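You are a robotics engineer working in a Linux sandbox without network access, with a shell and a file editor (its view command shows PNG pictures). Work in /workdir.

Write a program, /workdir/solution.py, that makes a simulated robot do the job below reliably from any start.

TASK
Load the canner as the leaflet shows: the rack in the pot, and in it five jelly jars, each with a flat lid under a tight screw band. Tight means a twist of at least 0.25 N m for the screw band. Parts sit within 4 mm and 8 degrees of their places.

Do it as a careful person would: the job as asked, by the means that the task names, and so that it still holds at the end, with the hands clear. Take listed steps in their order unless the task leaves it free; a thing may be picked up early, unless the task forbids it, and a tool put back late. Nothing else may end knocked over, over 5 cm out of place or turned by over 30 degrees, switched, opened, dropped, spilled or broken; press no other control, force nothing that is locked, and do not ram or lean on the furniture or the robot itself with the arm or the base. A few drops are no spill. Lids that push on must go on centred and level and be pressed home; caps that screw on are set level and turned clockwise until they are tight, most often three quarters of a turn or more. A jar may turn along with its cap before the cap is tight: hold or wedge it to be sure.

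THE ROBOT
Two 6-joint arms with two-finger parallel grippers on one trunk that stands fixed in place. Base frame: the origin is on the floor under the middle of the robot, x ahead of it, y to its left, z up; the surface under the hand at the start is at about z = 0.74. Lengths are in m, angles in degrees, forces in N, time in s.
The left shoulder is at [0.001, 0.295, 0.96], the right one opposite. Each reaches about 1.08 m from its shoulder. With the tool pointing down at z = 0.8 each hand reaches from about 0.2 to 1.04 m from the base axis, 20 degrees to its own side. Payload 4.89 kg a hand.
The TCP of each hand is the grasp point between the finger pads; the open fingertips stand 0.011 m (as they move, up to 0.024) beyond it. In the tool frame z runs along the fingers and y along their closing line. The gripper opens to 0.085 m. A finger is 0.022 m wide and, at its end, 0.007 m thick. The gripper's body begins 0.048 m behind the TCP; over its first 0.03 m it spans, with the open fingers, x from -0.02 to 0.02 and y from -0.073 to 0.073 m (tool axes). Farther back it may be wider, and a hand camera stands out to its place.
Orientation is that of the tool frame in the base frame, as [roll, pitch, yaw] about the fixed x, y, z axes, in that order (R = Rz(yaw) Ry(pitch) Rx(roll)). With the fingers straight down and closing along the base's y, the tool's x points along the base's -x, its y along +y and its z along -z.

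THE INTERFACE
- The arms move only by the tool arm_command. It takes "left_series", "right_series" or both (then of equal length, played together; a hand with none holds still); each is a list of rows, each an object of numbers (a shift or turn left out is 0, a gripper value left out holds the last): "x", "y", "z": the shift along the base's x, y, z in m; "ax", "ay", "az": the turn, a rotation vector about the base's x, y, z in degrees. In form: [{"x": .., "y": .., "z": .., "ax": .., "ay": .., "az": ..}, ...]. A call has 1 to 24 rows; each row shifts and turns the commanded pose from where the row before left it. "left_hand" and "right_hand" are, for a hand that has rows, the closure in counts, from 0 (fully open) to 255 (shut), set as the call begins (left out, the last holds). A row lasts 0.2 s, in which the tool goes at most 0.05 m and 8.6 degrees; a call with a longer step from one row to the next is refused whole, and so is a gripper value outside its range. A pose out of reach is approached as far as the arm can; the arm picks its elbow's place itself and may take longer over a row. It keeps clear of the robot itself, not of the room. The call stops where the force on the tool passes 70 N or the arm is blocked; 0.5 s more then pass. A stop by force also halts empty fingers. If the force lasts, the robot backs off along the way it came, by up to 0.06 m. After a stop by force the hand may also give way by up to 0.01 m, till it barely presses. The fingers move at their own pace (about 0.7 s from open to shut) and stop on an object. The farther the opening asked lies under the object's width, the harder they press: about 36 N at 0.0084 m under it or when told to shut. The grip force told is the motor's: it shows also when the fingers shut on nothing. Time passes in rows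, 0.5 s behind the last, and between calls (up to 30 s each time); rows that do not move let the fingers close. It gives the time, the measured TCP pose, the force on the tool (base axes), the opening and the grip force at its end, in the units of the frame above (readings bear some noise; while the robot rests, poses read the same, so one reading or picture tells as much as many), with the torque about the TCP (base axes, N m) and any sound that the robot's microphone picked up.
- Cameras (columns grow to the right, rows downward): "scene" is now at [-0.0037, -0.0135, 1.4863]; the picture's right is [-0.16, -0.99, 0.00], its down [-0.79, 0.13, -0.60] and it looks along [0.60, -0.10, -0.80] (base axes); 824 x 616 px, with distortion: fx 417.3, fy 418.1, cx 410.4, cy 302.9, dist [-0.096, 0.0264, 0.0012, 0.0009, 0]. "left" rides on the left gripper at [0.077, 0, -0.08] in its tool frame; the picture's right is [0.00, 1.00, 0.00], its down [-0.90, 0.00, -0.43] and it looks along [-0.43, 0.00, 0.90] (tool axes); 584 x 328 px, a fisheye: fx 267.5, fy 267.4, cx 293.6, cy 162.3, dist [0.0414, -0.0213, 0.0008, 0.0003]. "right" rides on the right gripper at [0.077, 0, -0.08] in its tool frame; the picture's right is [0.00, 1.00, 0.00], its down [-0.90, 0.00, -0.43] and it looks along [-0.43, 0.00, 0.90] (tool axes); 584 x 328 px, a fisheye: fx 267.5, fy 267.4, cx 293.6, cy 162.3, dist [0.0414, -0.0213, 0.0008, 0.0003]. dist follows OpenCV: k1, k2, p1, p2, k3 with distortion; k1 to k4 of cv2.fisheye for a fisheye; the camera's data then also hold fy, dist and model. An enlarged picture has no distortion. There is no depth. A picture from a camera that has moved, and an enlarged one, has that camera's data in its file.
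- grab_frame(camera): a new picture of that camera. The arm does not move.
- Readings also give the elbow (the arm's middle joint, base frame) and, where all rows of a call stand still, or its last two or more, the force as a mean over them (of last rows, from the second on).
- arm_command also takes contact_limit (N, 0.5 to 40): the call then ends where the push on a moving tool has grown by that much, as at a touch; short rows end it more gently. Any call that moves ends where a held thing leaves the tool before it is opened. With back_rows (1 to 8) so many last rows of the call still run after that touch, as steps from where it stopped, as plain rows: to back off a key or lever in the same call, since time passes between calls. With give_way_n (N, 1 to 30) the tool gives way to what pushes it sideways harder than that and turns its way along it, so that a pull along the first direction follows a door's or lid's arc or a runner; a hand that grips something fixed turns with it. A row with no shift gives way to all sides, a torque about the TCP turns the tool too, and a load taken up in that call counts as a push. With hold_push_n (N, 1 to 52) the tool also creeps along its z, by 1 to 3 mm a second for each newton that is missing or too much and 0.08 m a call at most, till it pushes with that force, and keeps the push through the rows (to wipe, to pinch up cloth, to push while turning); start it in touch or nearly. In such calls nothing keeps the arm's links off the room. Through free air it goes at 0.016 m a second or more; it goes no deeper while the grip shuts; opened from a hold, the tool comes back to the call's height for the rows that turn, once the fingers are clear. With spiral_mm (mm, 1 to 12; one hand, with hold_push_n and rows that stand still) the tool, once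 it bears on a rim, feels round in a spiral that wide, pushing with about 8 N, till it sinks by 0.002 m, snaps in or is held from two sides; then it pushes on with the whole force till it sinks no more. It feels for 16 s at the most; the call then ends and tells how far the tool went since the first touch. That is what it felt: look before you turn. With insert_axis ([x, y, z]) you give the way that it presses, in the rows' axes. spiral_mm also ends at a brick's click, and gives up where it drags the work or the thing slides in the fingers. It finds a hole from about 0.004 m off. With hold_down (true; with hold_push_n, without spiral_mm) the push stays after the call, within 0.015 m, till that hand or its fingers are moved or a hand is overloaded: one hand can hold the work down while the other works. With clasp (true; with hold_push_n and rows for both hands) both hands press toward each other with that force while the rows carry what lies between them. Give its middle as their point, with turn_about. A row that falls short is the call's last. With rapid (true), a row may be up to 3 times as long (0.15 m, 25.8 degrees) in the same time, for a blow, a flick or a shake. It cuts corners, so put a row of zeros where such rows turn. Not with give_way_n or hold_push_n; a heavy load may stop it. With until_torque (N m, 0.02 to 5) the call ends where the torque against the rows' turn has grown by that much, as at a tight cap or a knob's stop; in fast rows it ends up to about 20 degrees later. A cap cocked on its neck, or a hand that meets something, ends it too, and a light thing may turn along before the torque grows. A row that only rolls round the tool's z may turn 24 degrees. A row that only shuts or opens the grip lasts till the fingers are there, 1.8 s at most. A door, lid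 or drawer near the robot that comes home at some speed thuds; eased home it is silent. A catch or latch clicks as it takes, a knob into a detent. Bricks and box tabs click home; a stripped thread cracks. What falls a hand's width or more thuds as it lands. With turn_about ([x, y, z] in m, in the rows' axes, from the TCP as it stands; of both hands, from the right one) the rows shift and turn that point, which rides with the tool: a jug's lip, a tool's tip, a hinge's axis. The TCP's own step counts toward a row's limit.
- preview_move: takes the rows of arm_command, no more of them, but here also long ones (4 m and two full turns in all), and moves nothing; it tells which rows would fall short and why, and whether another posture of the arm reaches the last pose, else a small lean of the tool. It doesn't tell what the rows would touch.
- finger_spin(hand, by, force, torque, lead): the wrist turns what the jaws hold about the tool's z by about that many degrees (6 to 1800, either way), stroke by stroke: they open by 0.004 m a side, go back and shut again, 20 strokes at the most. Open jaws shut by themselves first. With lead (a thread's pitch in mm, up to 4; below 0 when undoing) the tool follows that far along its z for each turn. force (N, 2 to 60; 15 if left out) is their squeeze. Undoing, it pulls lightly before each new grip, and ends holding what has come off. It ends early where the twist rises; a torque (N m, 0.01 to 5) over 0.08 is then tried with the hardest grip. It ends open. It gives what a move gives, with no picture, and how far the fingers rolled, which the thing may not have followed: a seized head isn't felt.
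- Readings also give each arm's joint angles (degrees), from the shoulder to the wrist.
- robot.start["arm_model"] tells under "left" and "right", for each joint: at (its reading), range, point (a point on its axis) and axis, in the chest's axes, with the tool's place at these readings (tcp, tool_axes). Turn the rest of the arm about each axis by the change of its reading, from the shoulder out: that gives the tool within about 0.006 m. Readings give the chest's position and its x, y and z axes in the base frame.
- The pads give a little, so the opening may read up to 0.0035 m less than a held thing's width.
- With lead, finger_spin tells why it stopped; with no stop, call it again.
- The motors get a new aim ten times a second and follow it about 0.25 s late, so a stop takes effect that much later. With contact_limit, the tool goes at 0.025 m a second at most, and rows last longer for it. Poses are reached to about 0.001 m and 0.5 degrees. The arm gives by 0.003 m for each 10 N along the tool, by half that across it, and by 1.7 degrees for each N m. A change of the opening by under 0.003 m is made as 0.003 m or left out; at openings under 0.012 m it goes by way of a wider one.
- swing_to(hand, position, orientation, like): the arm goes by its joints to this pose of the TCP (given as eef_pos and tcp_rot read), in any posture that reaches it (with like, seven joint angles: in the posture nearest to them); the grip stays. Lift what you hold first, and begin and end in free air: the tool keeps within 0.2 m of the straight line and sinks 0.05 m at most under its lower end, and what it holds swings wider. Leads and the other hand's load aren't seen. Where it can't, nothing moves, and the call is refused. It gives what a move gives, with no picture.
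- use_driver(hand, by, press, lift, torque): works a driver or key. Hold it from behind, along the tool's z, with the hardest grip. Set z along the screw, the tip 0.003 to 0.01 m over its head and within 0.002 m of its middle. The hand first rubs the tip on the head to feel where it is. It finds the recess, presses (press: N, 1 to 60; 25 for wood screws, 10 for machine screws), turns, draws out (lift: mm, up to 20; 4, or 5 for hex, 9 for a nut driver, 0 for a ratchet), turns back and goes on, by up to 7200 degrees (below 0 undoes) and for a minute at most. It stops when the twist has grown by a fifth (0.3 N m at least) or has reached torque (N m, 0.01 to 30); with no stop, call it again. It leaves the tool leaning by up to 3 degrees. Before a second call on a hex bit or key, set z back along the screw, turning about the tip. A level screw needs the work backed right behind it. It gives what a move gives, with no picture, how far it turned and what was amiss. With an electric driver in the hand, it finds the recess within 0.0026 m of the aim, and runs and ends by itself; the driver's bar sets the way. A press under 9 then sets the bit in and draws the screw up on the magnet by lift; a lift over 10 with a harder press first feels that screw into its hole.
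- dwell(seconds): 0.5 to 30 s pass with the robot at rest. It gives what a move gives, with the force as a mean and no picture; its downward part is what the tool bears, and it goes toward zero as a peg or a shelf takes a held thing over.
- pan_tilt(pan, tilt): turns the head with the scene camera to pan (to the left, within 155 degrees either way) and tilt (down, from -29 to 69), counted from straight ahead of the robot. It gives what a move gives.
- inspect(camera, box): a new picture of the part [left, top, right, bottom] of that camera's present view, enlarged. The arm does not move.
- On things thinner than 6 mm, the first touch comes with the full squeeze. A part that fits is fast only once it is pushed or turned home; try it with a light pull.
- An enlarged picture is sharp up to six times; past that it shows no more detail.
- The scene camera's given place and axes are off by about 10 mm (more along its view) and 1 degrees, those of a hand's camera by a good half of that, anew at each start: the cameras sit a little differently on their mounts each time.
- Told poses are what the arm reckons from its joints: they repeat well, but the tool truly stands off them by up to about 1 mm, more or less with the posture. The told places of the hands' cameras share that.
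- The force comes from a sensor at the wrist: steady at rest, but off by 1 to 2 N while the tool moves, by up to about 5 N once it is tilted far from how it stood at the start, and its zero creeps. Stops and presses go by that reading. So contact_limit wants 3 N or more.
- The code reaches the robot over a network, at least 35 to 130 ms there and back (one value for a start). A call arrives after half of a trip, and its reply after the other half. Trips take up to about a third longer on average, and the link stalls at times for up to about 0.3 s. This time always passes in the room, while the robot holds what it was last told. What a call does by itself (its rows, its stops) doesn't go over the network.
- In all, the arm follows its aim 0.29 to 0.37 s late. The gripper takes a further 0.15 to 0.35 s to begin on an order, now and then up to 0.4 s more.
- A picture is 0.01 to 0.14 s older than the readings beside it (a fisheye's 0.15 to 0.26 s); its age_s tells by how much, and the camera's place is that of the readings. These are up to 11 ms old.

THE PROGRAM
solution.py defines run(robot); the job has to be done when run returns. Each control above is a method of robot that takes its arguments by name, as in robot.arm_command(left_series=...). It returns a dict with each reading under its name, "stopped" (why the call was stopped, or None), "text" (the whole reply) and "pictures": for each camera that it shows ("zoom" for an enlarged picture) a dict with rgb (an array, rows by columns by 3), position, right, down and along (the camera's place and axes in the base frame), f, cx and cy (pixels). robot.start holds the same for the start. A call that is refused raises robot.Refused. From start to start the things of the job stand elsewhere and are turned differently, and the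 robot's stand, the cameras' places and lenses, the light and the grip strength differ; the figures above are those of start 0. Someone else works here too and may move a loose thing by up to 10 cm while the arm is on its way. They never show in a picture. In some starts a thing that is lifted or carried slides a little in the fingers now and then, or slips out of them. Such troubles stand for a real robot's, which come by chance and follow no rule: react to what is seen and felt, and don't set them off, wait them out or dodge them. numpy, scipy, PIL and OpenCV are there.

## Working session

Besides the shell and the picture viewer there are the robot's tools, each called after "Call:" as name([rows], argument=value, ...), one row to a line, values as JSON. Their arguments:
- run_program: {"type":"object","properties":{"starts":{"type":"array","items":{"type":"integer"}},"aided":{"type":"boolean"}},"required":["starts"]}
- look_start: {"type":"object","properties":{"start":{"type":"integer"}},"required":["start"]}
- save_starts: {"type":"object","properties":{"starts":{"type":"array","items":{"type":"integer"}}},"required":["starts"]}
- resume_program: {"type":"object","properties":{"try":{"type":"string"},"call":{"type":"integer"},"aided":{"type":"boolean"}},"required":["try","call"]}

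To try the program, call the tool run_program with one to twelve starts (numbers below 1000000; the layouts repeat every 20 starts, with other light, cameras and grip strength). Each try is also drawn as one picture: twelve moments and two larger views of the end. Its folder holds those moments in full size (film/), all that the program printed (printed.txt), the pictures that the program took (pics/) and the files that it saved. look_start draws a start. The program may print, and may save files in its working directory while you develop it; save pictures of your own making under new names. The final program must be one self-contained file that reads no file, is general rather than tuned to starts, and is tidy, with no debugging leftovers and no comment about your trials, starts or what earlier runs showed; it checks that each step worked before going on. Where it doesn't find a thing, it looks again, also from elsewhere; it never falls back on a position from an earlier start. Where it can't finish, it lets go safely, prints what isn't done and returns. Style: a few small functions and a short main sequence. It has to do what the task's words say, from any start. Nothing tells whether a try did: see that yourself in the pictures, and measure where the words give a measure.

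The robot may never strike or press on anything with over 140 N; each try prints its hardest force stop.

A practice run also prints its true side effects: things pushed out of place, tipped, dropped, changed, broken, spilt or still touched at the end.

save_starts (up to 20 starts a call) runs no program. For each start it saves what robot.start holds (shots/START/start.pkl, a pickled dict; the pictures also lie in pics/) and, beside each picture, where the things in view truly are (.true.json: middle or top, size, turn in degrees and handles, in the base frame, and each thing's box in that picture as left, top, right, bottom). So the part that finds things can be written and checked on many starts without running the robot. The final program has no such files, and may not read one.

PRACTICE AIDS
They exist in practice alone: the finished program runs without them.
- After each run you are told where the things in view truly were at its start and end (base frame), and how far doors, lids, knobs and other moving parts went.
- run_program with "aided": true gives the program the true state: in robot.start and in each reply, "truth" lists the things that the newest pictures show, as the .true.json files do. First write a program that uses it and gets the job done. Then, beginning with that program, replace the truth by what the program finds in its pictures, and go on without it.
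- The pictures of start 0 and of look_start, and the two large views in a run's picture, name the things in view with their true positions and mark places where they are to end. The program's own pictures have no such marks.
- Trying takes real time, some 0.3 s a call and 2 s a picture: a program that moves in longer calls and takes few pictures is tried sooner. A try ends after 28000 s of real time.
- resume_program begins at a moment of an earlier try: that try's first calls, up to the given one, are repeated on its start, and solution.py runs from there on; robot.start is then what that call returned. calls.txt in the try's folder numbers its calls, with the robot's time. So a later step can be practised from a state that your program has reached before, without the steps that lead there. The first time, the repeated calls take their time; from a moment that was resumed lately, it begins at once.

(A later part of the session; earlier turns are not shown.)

```bash
cd /workdir/dev && cat build.sh && cat src/a_head.py src/b_vision.py
```

```text
#!/bin/bash
# build.sh [extra files]: development build
cd /workdir/dev; cat src/a_head.py src/b_vision.py src/c_arm.py src/d_job.py src/z_dev.py "$@" > ../solution.py; python3 -m py_compile ../solution.py && wc -l ../solution.py
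"""Load the canner: rack into the pot, five jars into its rings, a lid and a tight band on each."""
import math
from collections import namedtuple

import cv2
import numpy as np
from scipy import ndimage
from scipy.optimize import least_squares
from scipy.spatial.transform import Rotation

UP = np.array([0.0, 0.0, 1.0])
TRAVEL_Z, RACK_TRAVEL_Z, LOOK_Z = 0.925, 0.995, 1.0
POT_FLOOR, POT_RADIUS, KNOB_TOP = 0.004, 0.127, 0.884
DOT_PITCH, SEAT_CIRCLE, RING_HEIGHT = 0.013, 0.078, 0.027

# A round thing as the cameras see it, by a circle at height z where it waits. That circle stands out by
# each of the tints (weights on log colours) between two radii, on all but `hidden` of 24 sides.
Kind = namedtuple('Kind', 'name z tints inside outside hidden edges')
# An arc of one of its edges, in degrees from the side away from the camera; tint None takes any step.
Edge = namedtuple('Edge', 'radius tint rise start end', defaults=(None, 0, -180, 180))
RED = np.array([1.0, -1.0, 0.0])
POT = Kind('pot', 0.841, [(-1.6, 0, 1.6)], 0.11, 0.145, 8, [Edge(0.1205), Edge(POT_RADIUS)])
RACK = Kind('rack', 0.750, [(-4, 0, 4)], 0.105, 0.135, 4, [])
JAR = Kind('jar', 0.808, [2.8 * RED], 0.016, 0.030, 2,
           [Edge(0.0225, RED, 0, -70, 70), Edge(0.0225, RED, 0.010, 110, 250)])
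LID = Kind('lid', 0.764, [(-4, 0, 4), (0, 0, 3)], 0.014, 0.033, 2, [Edge(0.0176, -RED), Edge(0.0186, RED)])
BAND = Kind('band', 0.756, [(-12, 18, -6)], 0.025, 0.040, 2, [Edge(0.0215), Edge(0.027)])
RING_EDGES = [Edge(0.0305, rise=RING_HEIGHT), Edge(0.0335, rise=RING_HEIGHT)]

# How a thing is held: the jaws' opening round it and on it; how far its held point lies beyond the TCP
# and above its circle; its top above that circle; and how much higher it is once in its place.
Grip = namedtuple('Grip', 'opening squeeze depth rise top seated')
GRIPS = {'rack': Grip(0.060, 0.015, 0.006, 0.121, 0.130, POT_FLOOR),
         'jar': Grip(0.074, 0.048, 0.008, -0.011, 0.010, 0.014),
         'lid': Grip(0.062, 0.049, 0.017, -0.001, 0.0, 0.070),
         'band': Grip(0.072, 0.052, 0.014, -0.0045, 0.0, 0.0855)}


class Trouble(Exception):
    """A step did not work."""


# ---------------------------------------------------------------- seeing

class View:
    """A picture with its camera's geometry; mount corrects the camera's told pose."""

    def __init__(self, picture, mount=np.zeros(6)):
        told = Rotation.from_matrix(np.column_stack([picture[k] for k in ('right', 'down', 'along')]))
        self.picture = picture
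        self.origin = np.array(picture['position']) + told.apply(mount[:3])
        self.axes = (told * Rotation.from_rotvec(mount[3:])).as_matrix()
        self.focal = np.array([picture['f'], picture.get('fy', picture['f'])])
        self.middle = np.array([picture['cx'], picture['cy']])

    def project(self, points):
        local = (points - self.origin) @ self.axes
        x, y = np.moveaxis(local[..., :2] / np.maximum(local[..., 2:], 1e-3), -1, 0)
        r2, k = x * x + y * y + 1e-12, self.picture.get('dist')
        if self.picture.get('model') == 'fisheye':
            angle = np.arctan(np.sqrt(r2))
            gain = angle * np.polyval([*k[3::-1], 1], angle ** 2) / np.sqrt(r2)
            x, y = x * gain, y * gain
        elif self.picture.get('model'):
            gain = np.polyval([k[4], k[1], k[0], 1], np.minimum(r2, 2.5))
            x, y = (x * gain + 2 * k[2] * x * y + k[3] * (r2 + 2 * x * x),
                    y * gain + 2 * k[3] * x * y + k[2] * (r2 + 2 * y * y))
        return np.stack([x, y], -1) * self.focal + self.middle

    def colours(self, points):
        """Log colours at a 2-D array of points, NaN outside the picture."""
        logs = np.log(self.picture['rgb'].astype(np.float32) + 10)
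        return cv2.remap(logs, self.project(points).astype(np.float32), None, cv2.INTER_LINEAR,
                         borderValue=[math.nan] * 3)

    def from_above(self, middle, z, half, step):
        """The level plane z as a map: its points and their log colours."""
        ticks = np.arange(-half, half + step / 2, step)
        points = np.stack(np.broadcast_arrays(middle[0] + ticks[:, None], middle[1] + ticks, z), -1)
        return points, self.colours(points)


def heading(degrees):
    angle = np.radians(degrees)
    return np.stack([np.cos(angle), np.sin(angle), 0 * angle], -1)


def bearing(way):
    return math.degrees(math.atan2(way[1], way[0]))


def apart(a, b):
    return math.hypot(a[0] - b[0], a[1] - b[1])


def at_height(point, z):
    return np.array([point[0], point[1], z])


def spot(view, kind, middle, half):
    """Rough places of things of a kind, best first: circles whose colour stands out on most sides."""
    step = kind.outside / 16
    points, colours = view.from_above(middle, kind.z, half + kind.outside, step)
    shades = cv2.GaussianBlur(colours, (5, 5), 1) @ np.float32(kind.tints).T
    shades = np.pad(shades, ((16, 16), (16, 16), (0, 0)), constant_values=math.nan)

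    def shifted(offset):
        i, j = 16 + np.rint(offset[:2] / step).astype(int)
        return shades[i:i + len(points), j:j + len(points)]

    contrast = np.nan_to_num([(shifted(way * kind.inside) - shifted(way * kind.outside)).min(-1)
                              for way in heading(np.arange(0, 360, 15))], nan=-1)
    score = np.sort(contrast, 0)[kind.hidden:kind.hidden + 8].mean(0)
    peaks = (score == ndimage.maximum_filter(score, 25)) & (score > LIMIT)
    peaks &= np.linalg.norm(points[..., :2] - middle[:2], axis=-1) < half
    SC[:]=np.sort(score[peaks])[::-1]
    return list(points[peaks][np.argsort(-score[peaks])])
SC=[];LIMIT=1


def edge_support(view, edges, centres, gap):
    """How well the edges show round each of the centres, from 0 to 1."""
    away = bearing(centres[0] - view.origin)
    support = 0
    for edge in edges:
        ways = heading(away + np.linspace(edge.start, edge.end, 60))
        inner, outer = (view.colours(centres[:, None] + edge.rise * UP + (edge.radius + d) * ways) for d in (-gap, gap))
        step = np.linalg.norm(inner - outer, axis=-1) if edge.tint is None else (inner - outer) @ edge.tint
        support += np.tanh(np.nan_to_num(step).clip(0) / 0.4).mean(1)
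    return support / len(edges)


def fit_circle(view, kind, guess, window=0.006, free_height=False):
    """The exact centre of a round thing near guess, or None if it does not show there."""
    sight = (guess - view.origin) / (guess - view.origin)[2]
    ticks = np.arange(-6, 7)
    depths = 1.5 * ticks[2:-2] if free_height else [0]
    steps = np.array([(i, j, 0) + depth * sight for i in ticks for j in ticks for depth in depths])
    centre, spacing = np.array(guess), window / 6
    while spacing > 0.00008:
        centres = centre + steps * spacing
        support = edge_support(view, kind.edges, centres, max(spacing, 0.0005))
        centre, spacing = centres[support.argmax()], spacing / 3
    SUP[:]=[support.max()]
    return centre if support.max() > MINSUP else None
SUP=[];MINSUP=0.1


def rack_dots(view, middle):
    """The dark dots on the rack's plate, whose middle is about there."""
    points, colours = view.from_above(middle, middle[2], 0.125, 0.0005)
    grey = colours[..., :2].mean(-1)
    dark = np.nan_to_num(cv2.GaussianBlur(grey, (0, 0), 7) - cv2.GaussianBlur(grey, (0, 0), 2.5))
    inside = np.linalg.norm(points - middle, axis=-1) < 0.11
    i, j = np.nonzero((dark == ndimage.maximum_filter(dark, 13)) & (dark > 0.15) & inside)
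    shifts = [(after - before) / (4 * dark[i, j] - 2 * after - 2 * before + 1e-9) for before, after in
              ((dark[i - 1, j], dark[i + 1, j]), (dark[i, j - 1], dark[i, j + 1]))]
    return points[i, j] + 0.0005 * np.column_stack([*shifts, 0 * i])


def seats(centre, yaw):
    return centre + SEAT_CIRCLE * heading(yaw + 72 * np.arange(5))


def dot_grid(dots, middle):
    """The dots that lie on one square grid, and their cells in it as complex numbers."""
    grids = np.array([heading(np.array([angle, angle + 90])).T / (DOT_PITCH * scale)
                      for angle in np.arange(0, 90, 0.5) for scale in np.arange(0.95, 1.055, 0.01)])
    waves = np.exp(2j * math.pi * (dots - middle) @ grids).sum(1)
    best = np.abs(waves).sum(1).argmax()
    cells = (dots - middle) @ grids[best] - np.angle(waves[best]) / (2 * math.pi)
    fits = np.abs(cells - cells.round()).max(1) < 0.2
    return dots[fits], cells[fits].round() @ [1, 1j]


Rack = namedtuple('Rack', 'centre yaw dots pixels')


def fit_rack(view, middle, yaw=None):
    """The rack's centre and a ring's bearing, with its dots in its own axes and in the picture.

    The grid leaves open which dot is the middle: the rings tell, or else the known middle and yaw."""
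    candidates = rack_dots(view, middle)
    dots, cells = dot_grid(candidates, middle)
    if len(dots) < 15 + 0.25 * len(candidates):
        return None
    pitch, origin = np.polyfit(cells, dots @ [1, 1j, 0], 1)
    racks = []
    for cell in (i + 1j * j for i in (-1, 0, 1) for j in (-1, 0, 1)):
        for turn in (1, 1j, -1, -1j):
            centre, own = origin + pitch * cell, (cells - cell) / turn * DOT_PITCH
            racks.append(Rack(np.array([centre.real, centre.imag, middle[2]]), np.angle(pitch * turn, deg=True),
                              np.column_stack([own.real, own.imag, 0 * own.real]), view.project(dots)))
    if yaw is None:
        return max(racks, key=lambda r: edge_support(view, RING_EDGES, seats(r.centre, r.yaw), 0.001).sum())
    return min(racks, key=lambda r: np.linalg.norm(seats(r.centre, r.yaw) - seats(middle, yaw)))


def handle_bearing(view, pot):
    """The line through the pot's two handles: blue bars that stand off its wall."""
    angles = np.arange(0, 360.0)
    bars = pot - 0.015 * UP + np.linspace(-0.028, 0.028, 15)[:, None, None] * heading(angles + 90)
    inner, bar, outer = (view.colours(bars + r * heading(angles)) @ [-1, 0, 1] for r in (0.140, 0.149, 0.158))
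    score = np.nan_to_num(bar - np.maximum(inner, outer)).clip(0).mean(0)
    return angles[ndimage.gaussian_filter1d(score[:180] + score[180:], 3, mode='wrap').argmax()]


def fit_mount(sightings):
    """The camera's mount that explains the rack's dots in several (picture, rack) pairs, and the misfit.

    Each picture may be off by a little more, as the arm stands a little off its told pose."""
    first = sightings[0][1]

    def misfits(x):
        centre, turn, slack = np.append(x[6:8], first.centre[2]), Rotation.from_rotvec(x[8] * UP), x[9:].reshape(-1, 6)
        errors = [View(picture, x[:6] + off).project(centre + turn.apply(rack.dots)) - rack.pixels
                  for (picture, rack), off in zip(sightings, slack)]
        return np.concatenate([*errors, slack * np.repeat([200, 50], 3)], axis=None)

    guess = [*np.zeros(6), *first.centre[:2], math.radians(first.yaw), *np.zeros(6 * len(sightings))]
    x = least_squares(misfits, guess, loss='soft_l1', f_scale=0.5, x_scale=0.01, max_nfev=30).x
    FIT[:]=x
    return x[:6], np.abs(x[9:].reshape(-1, 6)[:, :3]).max()
FIT=[]
```

```bash
cd /workdir/dev && cat src/c_arm.py src/d_job.py
```

```text
# ---------------------------------------------------------------- moving

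def tool_axes(yaw, tilt):
    """Fingers down; at yaw 0 the camera is on the robot's side, and tilt leans the tips toward the yaw."""
    return Rotation.from_euler('ZY', [yaw, 180 - tilt], degrees=True)


class Arm:
    """One arm with its camera. It keeps track of the pose that it has commanded."""

    def __init__(self, robot, side):
        self.robot, self.side, self.reply = robot, side, robot.start
        self.sign = 1 if side == 'left' else -1
        self.shoulder = np.array([0.06, 0.42 * self.sign, 0.96])
        self.mount = np.zeros(6)
        self.take_pose()
        view = View(robot.start['pictures'][side])
        column, row = view.project(self.aim + self.axes.apply(0.03 * UP))
        half = 0.45 * view.focal[0]
        self.zoom_box = [int(v) for v in (column - half, row - half, column + half, row + half)]

    def reading(self, name):
        return np.array(self.reply[f'{self.side}_{name}'])

    def take_pose(self):
        self.aim = self.reading('eef_pos')
        self.axes = Rotation.from_euler('xyz', self.reading('tcp_rot'), degrees=True)

    def azimuth(self, point):
        """The direction of the arm's plane with the hand there; the wrist turns half a turn either way of it."""
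        return bearing(point - self.shoulder) + self.sign * math.degrees(math.asin(0.134 / apart(point, self.shoulder)))

    def stance(self):
        """The commanded yaw, counted as the wrist is wound, and tilt."""
        _, jaws, fingers = self.axes.as_matrix().T
        plane = self.azimuth(self.aim)
        yaw = plane + (bearing(jaws) - 90 - plane + 180) % 360 - 180
        return yaw, math.degrees(math.asin(fingers @ heading(yaw)))

    def reaches(self, tcp, axes):
        fingers = axes.apply(UP)
        wrist = tcp - 0.242 * fingers
        across = heading(self.azimuth(wrist) + 90)
        link = np.cross(fingers, across)
        return np.linalg.norm(wrist - 0.1 * link / np.linalg.norm(link) + 0.134 * self.sign * across - self.shoulder) < 0.803

    def send(self, rows, opening=None, **options):
        """Play rows of (shift, turn); True if the call ran to its end."""
        if opening is not None:
            options[f'{self.side}_hand'] = int(np.clip(round((0.0852 - opening) / 0.000333), 0, 255))
        series = [dict(zip(('x', 'y', 'z', 'ax', 'ay', 'az'), map(float, row))) for row in rows]
        self.reply = self.robot.arm_command(**{f'{self.side}_series': series}, **options)
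        for row in rows:
            self.aim, self.axes = self.aim + row[:3], Rotation.from_rotvec(row[3:], degrees=True) * self.axes
        if self.reply['stopped']:
            self.take_pose()
        return not self.reply['stopped']

    def rows_to(self, points, yaw, tilt, pace):
        """Rows along straight lines through the points, turning evenly to yaw and tilt on the way."""
        path, start = np.array([self.aim, *points]), np.array(self.stance())
        lengths = np.cumsum([0, *np.linalg.norm(np.diff(path, axis=0), axis=1) + 1e-9])
        count = math.ceil(max(lengths[-1] / pace, np.linalg.norm([yaw, tilt] - start) / 8))
        rows, place, axes = [], self.aim, self.axes
        for share in np.arange(1, count + 1) / count:
            new_place = np.array([np.interp(share * lengths[-1], lengths, column) for column in path.T])
            new_axes = tool_axes(*(start + share * ([yaw, tilt] - start)))
            turn = (new_axes * axes.inv()).as_rotvec(degrees=True)
            rows.append(np.append(new_place - place, turn * min(1, 8.5 / (np.linalg.norm(turn) + 1e-9))))
            place, axes = new_place, new_axes
        return rows

    def move(self, *points, stance=None, pace=0.045, **options):
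        """Go through the points and come to rest; False if the move was stopped."""
        if np.linalg.norm(self.aim - self.reading('eef_pos')) > 0.003:
            self.take_pose()
        rows = self.rows_to(points, *(stance or self.stance()), pace) + [np.zeros(6)]
        return all(self.send(rows[i:i + 24], **options) for i in range(0, len(rows), 24))

    def go(self, *points, **options):
        """A move through free air, which has to arrive."""
        for _ in range(3):
            self.move(*points, **options)
            if np.linalg.norm(self.reading('eef_pos') - points[-1]) < 0.003:
                return
            if np.linalg.norm(self.reading('force')) > 30:
                break
            points = points[-1:]
        raise Trouble(f'the {self.side} hand is held up on its way')

    def rise(self, z=TRAVEL_Z):
        if self.aim[2] < z - 0.01:
            self.go(at_height(self.aim, z))

    def touch(self, point, limit=5):
        """Go slowly toward the point till the hand meets something; the distance left."""
        self.move(point, pace=0.005, contact_limit=limit)
        return self.reading('eef_pos')[2] - point[2]

    def jaws(self, opening):
        self.send([np.zeros(6)], opening)

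    def park(self):
        self.rise()
        self.go(np.array([0.45, 0.42 * self.sign, 1.1]), stance=(0, 0))

    def look(self, zoom=False):
        if zoom:
            return View(self.robot.inspect(camera=self.side, box=self.zoom_box)['pictures']['zoom'], self.mount)
        return View(self.robot.grab_frame(camera=self.side)['pictures'][self.side], self.mount)

    def look_from(self, point, z, turn=0):
        """A picture from above the point, or from as near to it as the arm reaches."""
        place, yaw = at_height(point, z), self.azimuth(point) + turn
        while not self.reaches(place, tool_axes(yaw, 0)):
            place -= 0.005 * heading(bearing(place - self.shoulder))
        self.rise()
        self.go(place, stance=(yaw, 0))
        return self.look()


# ---------------------------------------------------------------- planning

def fingertips(opening):
    """How far the fingertips stand beyond the TCP."""
    return np.interp(opening, [0.02, 0.045, 0.058, 0.085], [0.024, 0.021, 0.019, 0.011])


def hand_outline(opening):
    """Outer points of the fingers, the camera, the box opposite to it and the wrist, in tool axes."""
    fingers = [(i * half, j * (opening / 2 + out), fingertips(opening) - back) for i in (-1, 0, 1) for j in (-1, 1)
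               for half, out, back in ((0.011, 0.008, 0), (0.011, 0.011, 0.02), (0.014, 0.02, 0.038), (0.02, 0.032, 0.06))]
    camera = [(x, y, -0.073) for x in (0.06, 0.078, 0.095) for y in (-0.02, 0, 0.02)]
    box = [(-0.056, y, -0.085) for y in (-0.03, -0.015, 0, 0.015, 0.03)]
    return np.vstack([fingers, camera, box, 0.06 * heading(np.arange(0, 360, 45)) - 0.22 * UP])


def clearance(points, obstacles):
    """The least room between points and upright tubes (x, y, inner radius, outer radius, top)."""
    x, y, inner, outer, top = np.array(obstacles).T
    distance = np.hypot(points[:, :1] - x, points[:, 1:2] - y)
    return np.max([distance - outer, inner - distance, points[:, 2:] - top], axis=0).min()


def tcp_for(centre, grip, stance):
    """Where the TCP is when it holds a thing whose circle is at centre."""
    return centre + grip.rise * UP - tool_axes(*stance).apply(grip.depth * UP)


def best_yaw(arm, centre, grip, obstacles, tilt, like):
    """(room, yaw) for the roomiest yaw in reach at this tilt, among equals the nearest to like."""
    options = [(-1, -1, like)]
    for yaw in arm.azimuth(centre) + np.arange(-165, 166, 5):
        axes, tcp = tool_axes(yaw, tilt), tcp_for(centre, grip, (yaw, tilt))
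        if arm.reaches(at_height(tcp, TRAVEL_Z), axes):
            room = clearance(tcp + axes.apply(hand_outline(grip.opening)), obstacles)
            options.append((min(room, 0.012) - 1e-5 * abs(yaw - like), room, yaw))
    return max(options)[1:]


def plan_carry(arm, grip, source, near_source, target, near_target):
    """Stances to take a thing and to set it down, with the least tilt that leaves room at both ends."""
    plans = []
    for tilt in (0, 4, -4, 8, -8, 11, -11, 14, -14, 17, -17, 20):
        room_there, yaw_there = best_yaw(arm, target, grip, near_target, tilt, arm.stance()[0])
        room_here, yaw_here = best_yaw(arm, source, grip, near_source, tilt, yaw_there)
        plans.append((min(room_here, room_there), (yaw_here, tilt), (yaw_there, tilt)))
        if plans[-1][0] > 0.006:
            break
    room, taking, setting = max(plans)
    if room < -0.004:
        raise Trouble('there is no room for the hand')
    return taking, setting


# ---------------------------------------------------------------- finding

def outside_pot(view, points):
    """Those of the points that are not seen through the pot's mouth."""
    mouths = spot(view, POT, np.array([0.7, 0]), 0.6)[:1]
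    return [p for p in points if all(apart(p + (view.origin - p) * (POT.z - p[2]) / (view.origin[2] - p[2]), mouth) > 0.12
                                     for mouth in mouths)]


def overviews(arm):
    """Pictures of the table, each from another place than the one before."""
    def scene():
        return View(arm.robot.grab_frame(camera='scene')['pictures']['scene'])

    yield scene()
    arm.park()
    yield scene()
    pan, tilt = arm.robot.start['head pan, tilt']
    for turn in (25, -25, 0):
        arm.robot.pan_tilt(pan=pan + turn, tilt=tilt)
        yield scene()
    for x, y in ((0.45, 0.45), (0.65, 0.45), (0.65, 0.15), (0.45, 0.15), (0.45, -0.1)):
        yield arm.look_from(np.array([x, y * arm.sign, 0]), 1.1)


def search(arm, kind):
    """Roughly where a thing of that kind waits on the table."""
    for view in overviews(arm):
        found = [p for p in spot(view, kind, np.array([0.7, 0]), 0.85) if 0.28 < p[0] < 1.1]
        found = found if kind is POT else outside_pot(view, found)
        if found:
            return found[0]
    raise Trouble(f'no {kind.name} is to be seen')


def nearest(view, kind, guess):
    found = spot(view, kind, guess, 0.16)
    if not found:
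        raise Trouble(f'the {kind.name} is not where it was')
    return min(found, key=lambda p: apart(p, guess))


def exactly(view, kind, guess, **options):
    centre = fit_circle(view, kind, guess, **options)
    if centre is None:
        raise Trouble(f'the {kind.name} does not show clearly')
    return centre


def see_rack(view, middle, yaw=None):
    rack = fit_rack(view, middle, yaw)
    if rack is None:
        raise Trouble('the rack does not show clearly')
    return rack


def calibrate(arm, around, plate_z):
    """Find how the hand's camera sits, from views of the rack at several turns of the wrist."""
    guess, sightings = search(arm, around), []
    for z, turn in ((LOOK_Z, 0), (TRAVEL_Z, 75), (TRAVEL_Z, 0), (TRAVEL_Z, -75)):
        view = arm.look_from(guess, z, turn)
        guess = nearest(view, around, guess)
        rack = see_rack(view, at_height(guess, plate_z))
        sightings.append((view.picture, rack))
    mount, misfit = fit_mount(sightings)
    if misfit > 0.002:
        raise Trouble('the views of the rack do not agree')
    arm.mount = mount
    return see_rack(View(view.picture, mount), rack.centre)


class Canner:
    """What is known of the pot and the rack in it."""

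    def __init__(self):
        self.pot = self.handles = self.rack = None

    def see_pot(self, view, guess):
        self.pot = exactly(view, POT, nearest(view, POT, guess), window=0.015)
        self.handles = handle_bearing(view, self.pot)

    def see_rack(self, view):
        self.rack = see_rack(view, self.rack.centre, self.rack.yaw)

    def seat(self, number, kind):
        """Where the circle of a thing of that kind belongs in a ring."""
        return at_height(seats(self.rack.centre, self.rack.yaw)[number], kind.z + GRIPS[kind.name].seated)

    def obstacles(self):
        handles = [self.pot + side * 0.125 * heading(self.handles) for side in (-1, 1)]
        return [(*self.pot[:2], -1, POT_RADIUS, POT.z), *((*h[:2], -1, 0.04, POT.z) for h in handles)]

    def obstacles_inside(self, number):
        others = np.delete(seats(self.rack.centre, self.rack.yaw), number, axis=0)
        return [(*self.pot[:2], 0.1205, POT_RADIUS, POT.z), (*self.rack.centre[:2], -1, 0.014, KNOB_TOP),
                *((*other[:2], -1, 0.03, POT.z) for other in others)]


# ---------------------------------------------------------------- handling

def retry(arm, step, *args, tries=3):
    """Do a step; if it fails, take the hand up and begin it anew."""
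    for left in reversed(range(tries)):
        try:
            return step(arm, *args)
        except Trouble as trouble:
            NOTE('trouble', step.__name__, trouble)
            if not left:
                raise
            arm.rise()


def holds(arm, grip):
    return arm.reading('width') > grip.squeeze + 0.0012


def grasp(arm, kind, centre, stance):
    """From just above the thing, go down round it and shut the jaws."""
    grip = GRIPS[kind.name]
    if arm.touch(tcp_for(centre, grip, stance)) > 0.002:
        raise Trouble(f'the fingers met something beside the {kind.name}')
    arm.jaws(grip.squeeze)
    if not holds(arm, grip):
        arm.jaws(grip.opening)
        raise Trouble(f'the jaws missed the {kind.name}')


def hover(centre, grip, stance):
    """The TCP with the fingertips a little above the thing."""
    return tcp_for(centre, grip, stance) + (grip.top - grip.rise + 0.022) * UP


def carry(arm, kind, *points, **options):
    """Move with the thing in the jaws, and make sure that it is still there."""
    grip = GRIPS[kind.name]
    if not arm.move(*points, **options) and holds(arm, grip):
        arm.go(points[-1], **options)
    if not holds(arm, grip):
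        arm.jaws(grip.opening)
        raise Trouble(f'the {kind.name} slipped out')


def plan_rack(arm, rack, canner, ring_bearing):
    """Stances to take the rack and to set it into the pot with a ring at that bearing."""
    grip = GRIPS['rack']
    yaw_here = arm.azimuth(rack.centre)
    aligned = yaw_here + ring_bearing - rack.yaw
    yaw_there = aligned + 72 * round((arm.azimuth(canner.pot) - aligned) / 72)
    for tilt in range(0, 25, 2):
        ends = (rack.centre, (yaw_here, tilt)), (canner.pot, (yaw_there, tilt))
        if all(arm.reaches(at_height(tcp_for(c, grip, s), RACK_TRAVEL_Z), tool_axes(*s)) for c, s in ends):
            return ends[0][1], ends[1][1]
    raise Trouble('the rack is out of reach')


def ring_bearing(canner):
    """As in the leaflet, a ring lies midway between the handles, on the far side."""
    return canner.handles - 90


def load_rack(arm, canner, rack):
    grip = GRIPS['rack']
    guess = search(arm, POT)
    canner.see_pot(arm.look_from(guess, LOOK_Z), guess)
    for _ in range(4):
        taking, setting = plan_rack(arm, rack, canner, ring_bearing(canner))
        arm.go(at_height(tcp_for(rack.centre, grip, taking), TRAVEL_Z), stance=taking, opening=grip.opening)
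        view, before = arm.look(), rack.centre
        rack = see_rack(view, nearest(view, RACK, before))
        if apart(rack.centre, before) < 0.005:
            break
    arm.go(hover(rack.centre, grip, taking))
    grasp(arm, RACK, rack.centre, taking)
    carry(arm, RACK, at_height(arm.aim, RACK_TRAVEL_Z))
    target = tcp_for(at_height(canner.pot, RACK.z + grip.seated), grip, setting)
    carry(arm, RACK, at_height(target, RACK_TRAVEL_Z), stance=setting)
    NOTE('rack over', arm.look())
    if arm.touch(at_height(target, 0.96)) > 0.002:
        raise Trouble('the rack met the rim')
    carry(arm, RACK, target + 0.012 * UP)
    arm.touch(target - 0.004 * UP)
    arm.jaws(grip.opening)
    arm.rise()
    view = arm.look_from(canner.pot, LOOK_Z)
    canner.see_pot(view, canner.pot)
    canner.rack = see_rack(view, at_height(canner.pot, RACK.z + POT_FLOOR))
    NOTE('rack off', canner.rack.centre - canner.pot, (canner.rack.yaw - ring_bearing(canner) + 36) % 72 - 36)


def surroundings(view, kind, centre, canner):
    """What stands round a thing that is to be picked up; the leaflet stands behind the lids."""
    tubes = canner.obstacles() + ([(centre[0] + 1.08, centre[1], -1, 1.0, 1.05)] if kind is LID else [])
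    for other in (JAR, LID, BAND):
        tubes += [(*p[:2], -1, 0.03, other.z + GRIPS[other.name].top)
                  for p in spot(view, other, centre, 0.16) if apart(p, centre) > 0.04] if view else []
    return tubes


def pick(arm, kind, canner, number):
    """Take a thing of that kind for a ring; the stance in which to set it down."""
    grip, centre, view = GRIPS[kind.name], search(arm, kind), None
    for _ in range(4):
        taking, setting = plan_carry(arm, grip, centre, surroundings(view, kind, centre, canner),
                                     canner.seat(number, kind), canner.obstacles_inside(number))
        NOTE('plan', kind.name, number, centre, taking, setting)
        arm.rise()
        above = at_height(tcp_for(centre, grip, taking), TRAVEL_Z)
        if view is None or apart(above, arm.aim) > 0.02 or abs(taking[0] - arm.stance()[0]) > 15:
            arm.go(above, stance=taking, opening=grip.opening)
        close = view is not None
        if close:
            arm.go(hover(centre, grip, taking), stance=taking)
        view, before = arm.look(), centre
        centre = exactly(view, kind, nearest(view, kind, before))
        if close and apart(centre, before) < 0.004:
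            arm.go(hover(centre, grip, taking) - 0.005 * UP)
            grasp(arm, kind, centre, taking)
            return centre - arm.reading('eef_pos'), taking, setting
    raise Trouble(f'the {kind.name} does not stay in its place')


def round_knob(start, end, knob):
    """Waypoints at travel height that keep a hanging jar off the rack's knob."""
    start, end, knob = (at_height(p, TRAVEL_Z) for p in (start, end, knob))
    closest = min(np.linspace(start, end, 50), key=lambda p: apart(p, knob))
    if apart(closest, knob) > 0.06:
        return [end]
    side = heading(bearing(end - start) + 90)
    return [knob + math.copysign(0.08, side @ (closest - knob)) * side, end]


def place(arm, kind, canner, number):
    """Bring a jar to its ring, or a lid or a band to its jar."""
    grip = GRIPS[kind.name]
    offset, taking, setting = pick(arm, kind, canner, number)
    offset = Rotation.from_euler('z', setting[0] - taking[0], degrees=True).apply(offset)
    carry(arm, kind, at_height(arm.aim, TRAVEL_Z))
    target = canner.seat(number, kind)
    carry(arm, kind, *round_knob(arm.aim, target - offset, canner.rack.centre), stance=setting)
    view = arm.look(zoom=kind is not JAR)
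    tcp = arm.reading('eef_pos')
    held = fit_circle(view, kind, tcp + offset, free_height=True)
    NOTE('in hand', None if held is None else held - tcp - offset)
    if kind is JAR:
        canner.see_rack(view)
        target = canner.seat(number, kind)
    else:
        under = JAR if kind is LID else LID
        target = at_height(exactly(view, under, canner.seat(number, under)), target[2])
    target = TRUE(target, kind)
    goal = target - offset
    carry(arm, kind, goal + (0.035 if kind is JAR else 0.015) * UP)
    NOTE('low', arm.look(zoom=True))
    NOTE('left', arm.touch(goal - 0.004 * UP, 4) - 0.004)
    arm.jaws(grip.opening - 0.004)
    arm.rise()
    view = arm.look(zoom=kind is not JAR)
    if kind is JAR:
        canner.see_rack(view)
    NOTE('placed', exactly(view, kind, target) - target)


def run(robot):
    left, right, canner = Arm(robot, 'left'), Arm(robot, 'right'), Canner()
    left.park()
    right.park()
    rack = retry(left, calibrate, RACK, RACK.z)
    retry(left, load_rack, canner, rack)
    left.park()
    retry(right, calibrate, POT, RACK.z + POT_FLOOR)
    for arm, kind in ((right, JAR), (right, LID), (left, BAND)):
        for number in range(5):
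            retry(arm, place, kind, canner, number)
        if kind is not JAR:
            arm.park()
```

```bash
cd /workdir/dev && cat src/z_dev.py; ls /workdir /workdir/runs /workdir/dev; nproc
```

```text
# ================================================================ development only
import pickle, time, traceback
_LOG = []
_S = dict(truth=[], n=0, arms={}, seen={})
np.set_printoptions(precision=4, suppress=True, linewidth=200)
NAMES = dict(jar='jelly jar', lid='flat lid', band='screw band', pot='canner pot', rack='jar rack')
RISE = dict(jar=JAR.z - 0.779, lid=0.001, band=0.008, pot=0.0505, rack=-0.060)


def P(*a):
    if not _LOG:
        _LOG.append(open('log.txt', 'w'))
    print(*a, file=_LOG[0], flush=True)


def NOTE(*a):
    P('  #', *[x for x in a if not isinstance(x, View)])


def TRUE(target, kind):
    return target


def truth_near(name, p):
    T = [t for t in _S['truth'] if t['name'] == NAMES[name]]
    if not T:
        return None, None
    t = min(T, key=lambda t: np.linalg.norm(np.array(t['centre']) + RISE[name] * UP - p))
    return np.array(t['centre']) + RISE[name] * UP, t


class Spy:
    def __init__(s, robot):
        s._r, s.start, s.Refused, s._n, s._last = robot, robot.start, robot.Refused, 0, robot.start
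        _S['truth'] = robot.start.get('truth') or []

    def __getattr__(s, name):
        def call(**kw):
            s._n += 1
            r = getattr(s._r, name)(**kw)
            if r.get('truth'):
                _S['truth'] = r['truth']
            if name in ('grab_frame', 'inspect'):
                pic = dict(list(r['pictures'].values())[0])
                pic['rgb'] = cv2.imencode('.png', pic['rgb'])[1]
                side = kw['camera']
                arm = _S['arms'].get(side)
                stack = [f.name for f in traceback.extract_stack()[:-1] if f.name not in ('<module>', 'retry', 'run', 'look')][-3:]
                pickle.dump(dict(pic=pic, truth=r.get('truth'), cam=side, zoom=name == 'inspect', stack=stack, mount=arm and arm.mount,
                                 p=s._last.get(side + '_eef_pos'), rot=s._last.get(side + '_tcp_rot'), w=s._last.get(side + '_width')),
                            open('v%04d.pkl' % s._n, 'wb'))
                P('%4d' % s._n, 'PIC', side, name[:4], '/'.join(stack))
            else:
                s._last = r
                for side in ('left', 'right'):
                    if side + '_series' in kw or kw.get('hand') == side:
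                        g = lambda k: r.get(side + '_' + k)
                        arm = _S['arms'].get(side)
                        rows = kw.get(side + '_series', [])
                        aim = arm.aim + np.sum([[w.get(k, 0) for k in 'xyz'] for w in rows] + [[0, 0, 0]], 0) if arm else 0
                        opt = {k.replace(side + '_', ''): v for k, v in kw.items() if not k.endswith('series')}
                        ex = [k[:70] for k in r if 'reach' in k or 'sound' in k or 'heard' in k]
                        P('%4d %6.1f' % (s._n, r['clock']), side[0], len(rows), opt or '', g('eef_pos'), 'd', np.round((g('eef_pos') - aim) * 1000, 1), g('tcp_rot'),
                          'F', g('mean force') or g('force'), 'T', g('wrist_torque'), 'w', g('width'), g('gripper_force'), (r['stopped'] or '')[:100], ex or '',
                          [r[k] for k in r if 'sound' in k] or '')
            return r
        return call


_init = Arm.__init__


def _init2(self, robot, side):
    if side not in robot.start['pictures']:
        robot.start['pictures'][side] = robot.grab_frame(camera=side)['pictures'][side]
    _init(self, robot, side)
    _S['arms'][side] = self


Arm.__init__ = _init2
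_fit_circle, _fit_rack, _fit_mount, _handles = fit_circle, fit_rack, fit_mount, handle_bearing
OVERRIDE = set()


def fit_circle(view, kind, guess, **o):
    c = _fit_circle(view, kind, guess, **o)
    t, info = truth_near(kind.name, guess if c is None else c)
    err = ''
    if t is not None and c is not None:
        a = bearing(c - view.origin)
        err = 'err(away,side,z) %s tilt %s' % (np.round(np.array([heading(a), heading(a + 90), UP]) @ (c - t) * 1000, 1), info['tilt'])
    P('     fit', kind.name, o or '', c, 'sup %.2f' % SUP[0], 'spot', np.round(SC[:1], 2), err)
    if t is not None and kind.name in OVERRIDE and np.linalg.norm(t - guess) < 0.02:
        return t if o.get('free_height') else at_height(t, guess[2])
    return c


def fit_rack(view, middle, yaw=None):
    r = _fit_rack(view, middle, yaw)
    t, info = truth_near('rack', middle)
    if r is None:
        P('     fit rack None')
    else:
        P('     fit rack', r.centre, '%.1f' % r.yaw, len(r.dots), '' if t is None else 'err %s %.1f' % (np.round((r.centre - t) * 1000, 1), (r.yaw - info['yaw'] - 90 + 36) % 72 - 36))
    return r


def fit_mount(s):
    m, e = _fit_mount(s)
    P('     mount', np.round(m[:3] * 1000, 1), np.round(np.degrees(m[3:]), 2), 'misfit %.1f' % (e * 1000))
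    return m, e


def handle_bearing(view, pot):
    a = _handles(view, pot)
    t, info = truth_near('pot', pot)
    P('     handles', a, '' if t is None else 'err %.0f' % ((a - info['yaw'] + 90) % 180 - 90))
    return a


_run = run


def run(robot):
    t0 = time.time()
    try:
        (globals().get('experiment') or _run)(Spy(robot))
    except Exception:
        P(traceback.format_exc())
        print(traceback.format_exc()[-300:])
    P('real time', time.time() - t0, 'cpu', time.process_time())
/workdir:
__pycache__
dev
pics
runs
shots
solution.py
start0

/workdir/dev:
build.sh
cam0.py
e1.py
e2.py
e3.py
g1.py
g2.py
g3.py
g4.py
g5.py
h3.py
lib0.py
mont.py
src
t1.py
t2.py
t3.py
t4.py
t5.py

/workdir/runs:
002_start0
003_start0
004_start0
004_start14
004_start3
005_start0
006_start0
007_start0
008_start0
009_start0
010_start0
011_start0
012_start0
013_start1
013_start14
013_start17
2
```

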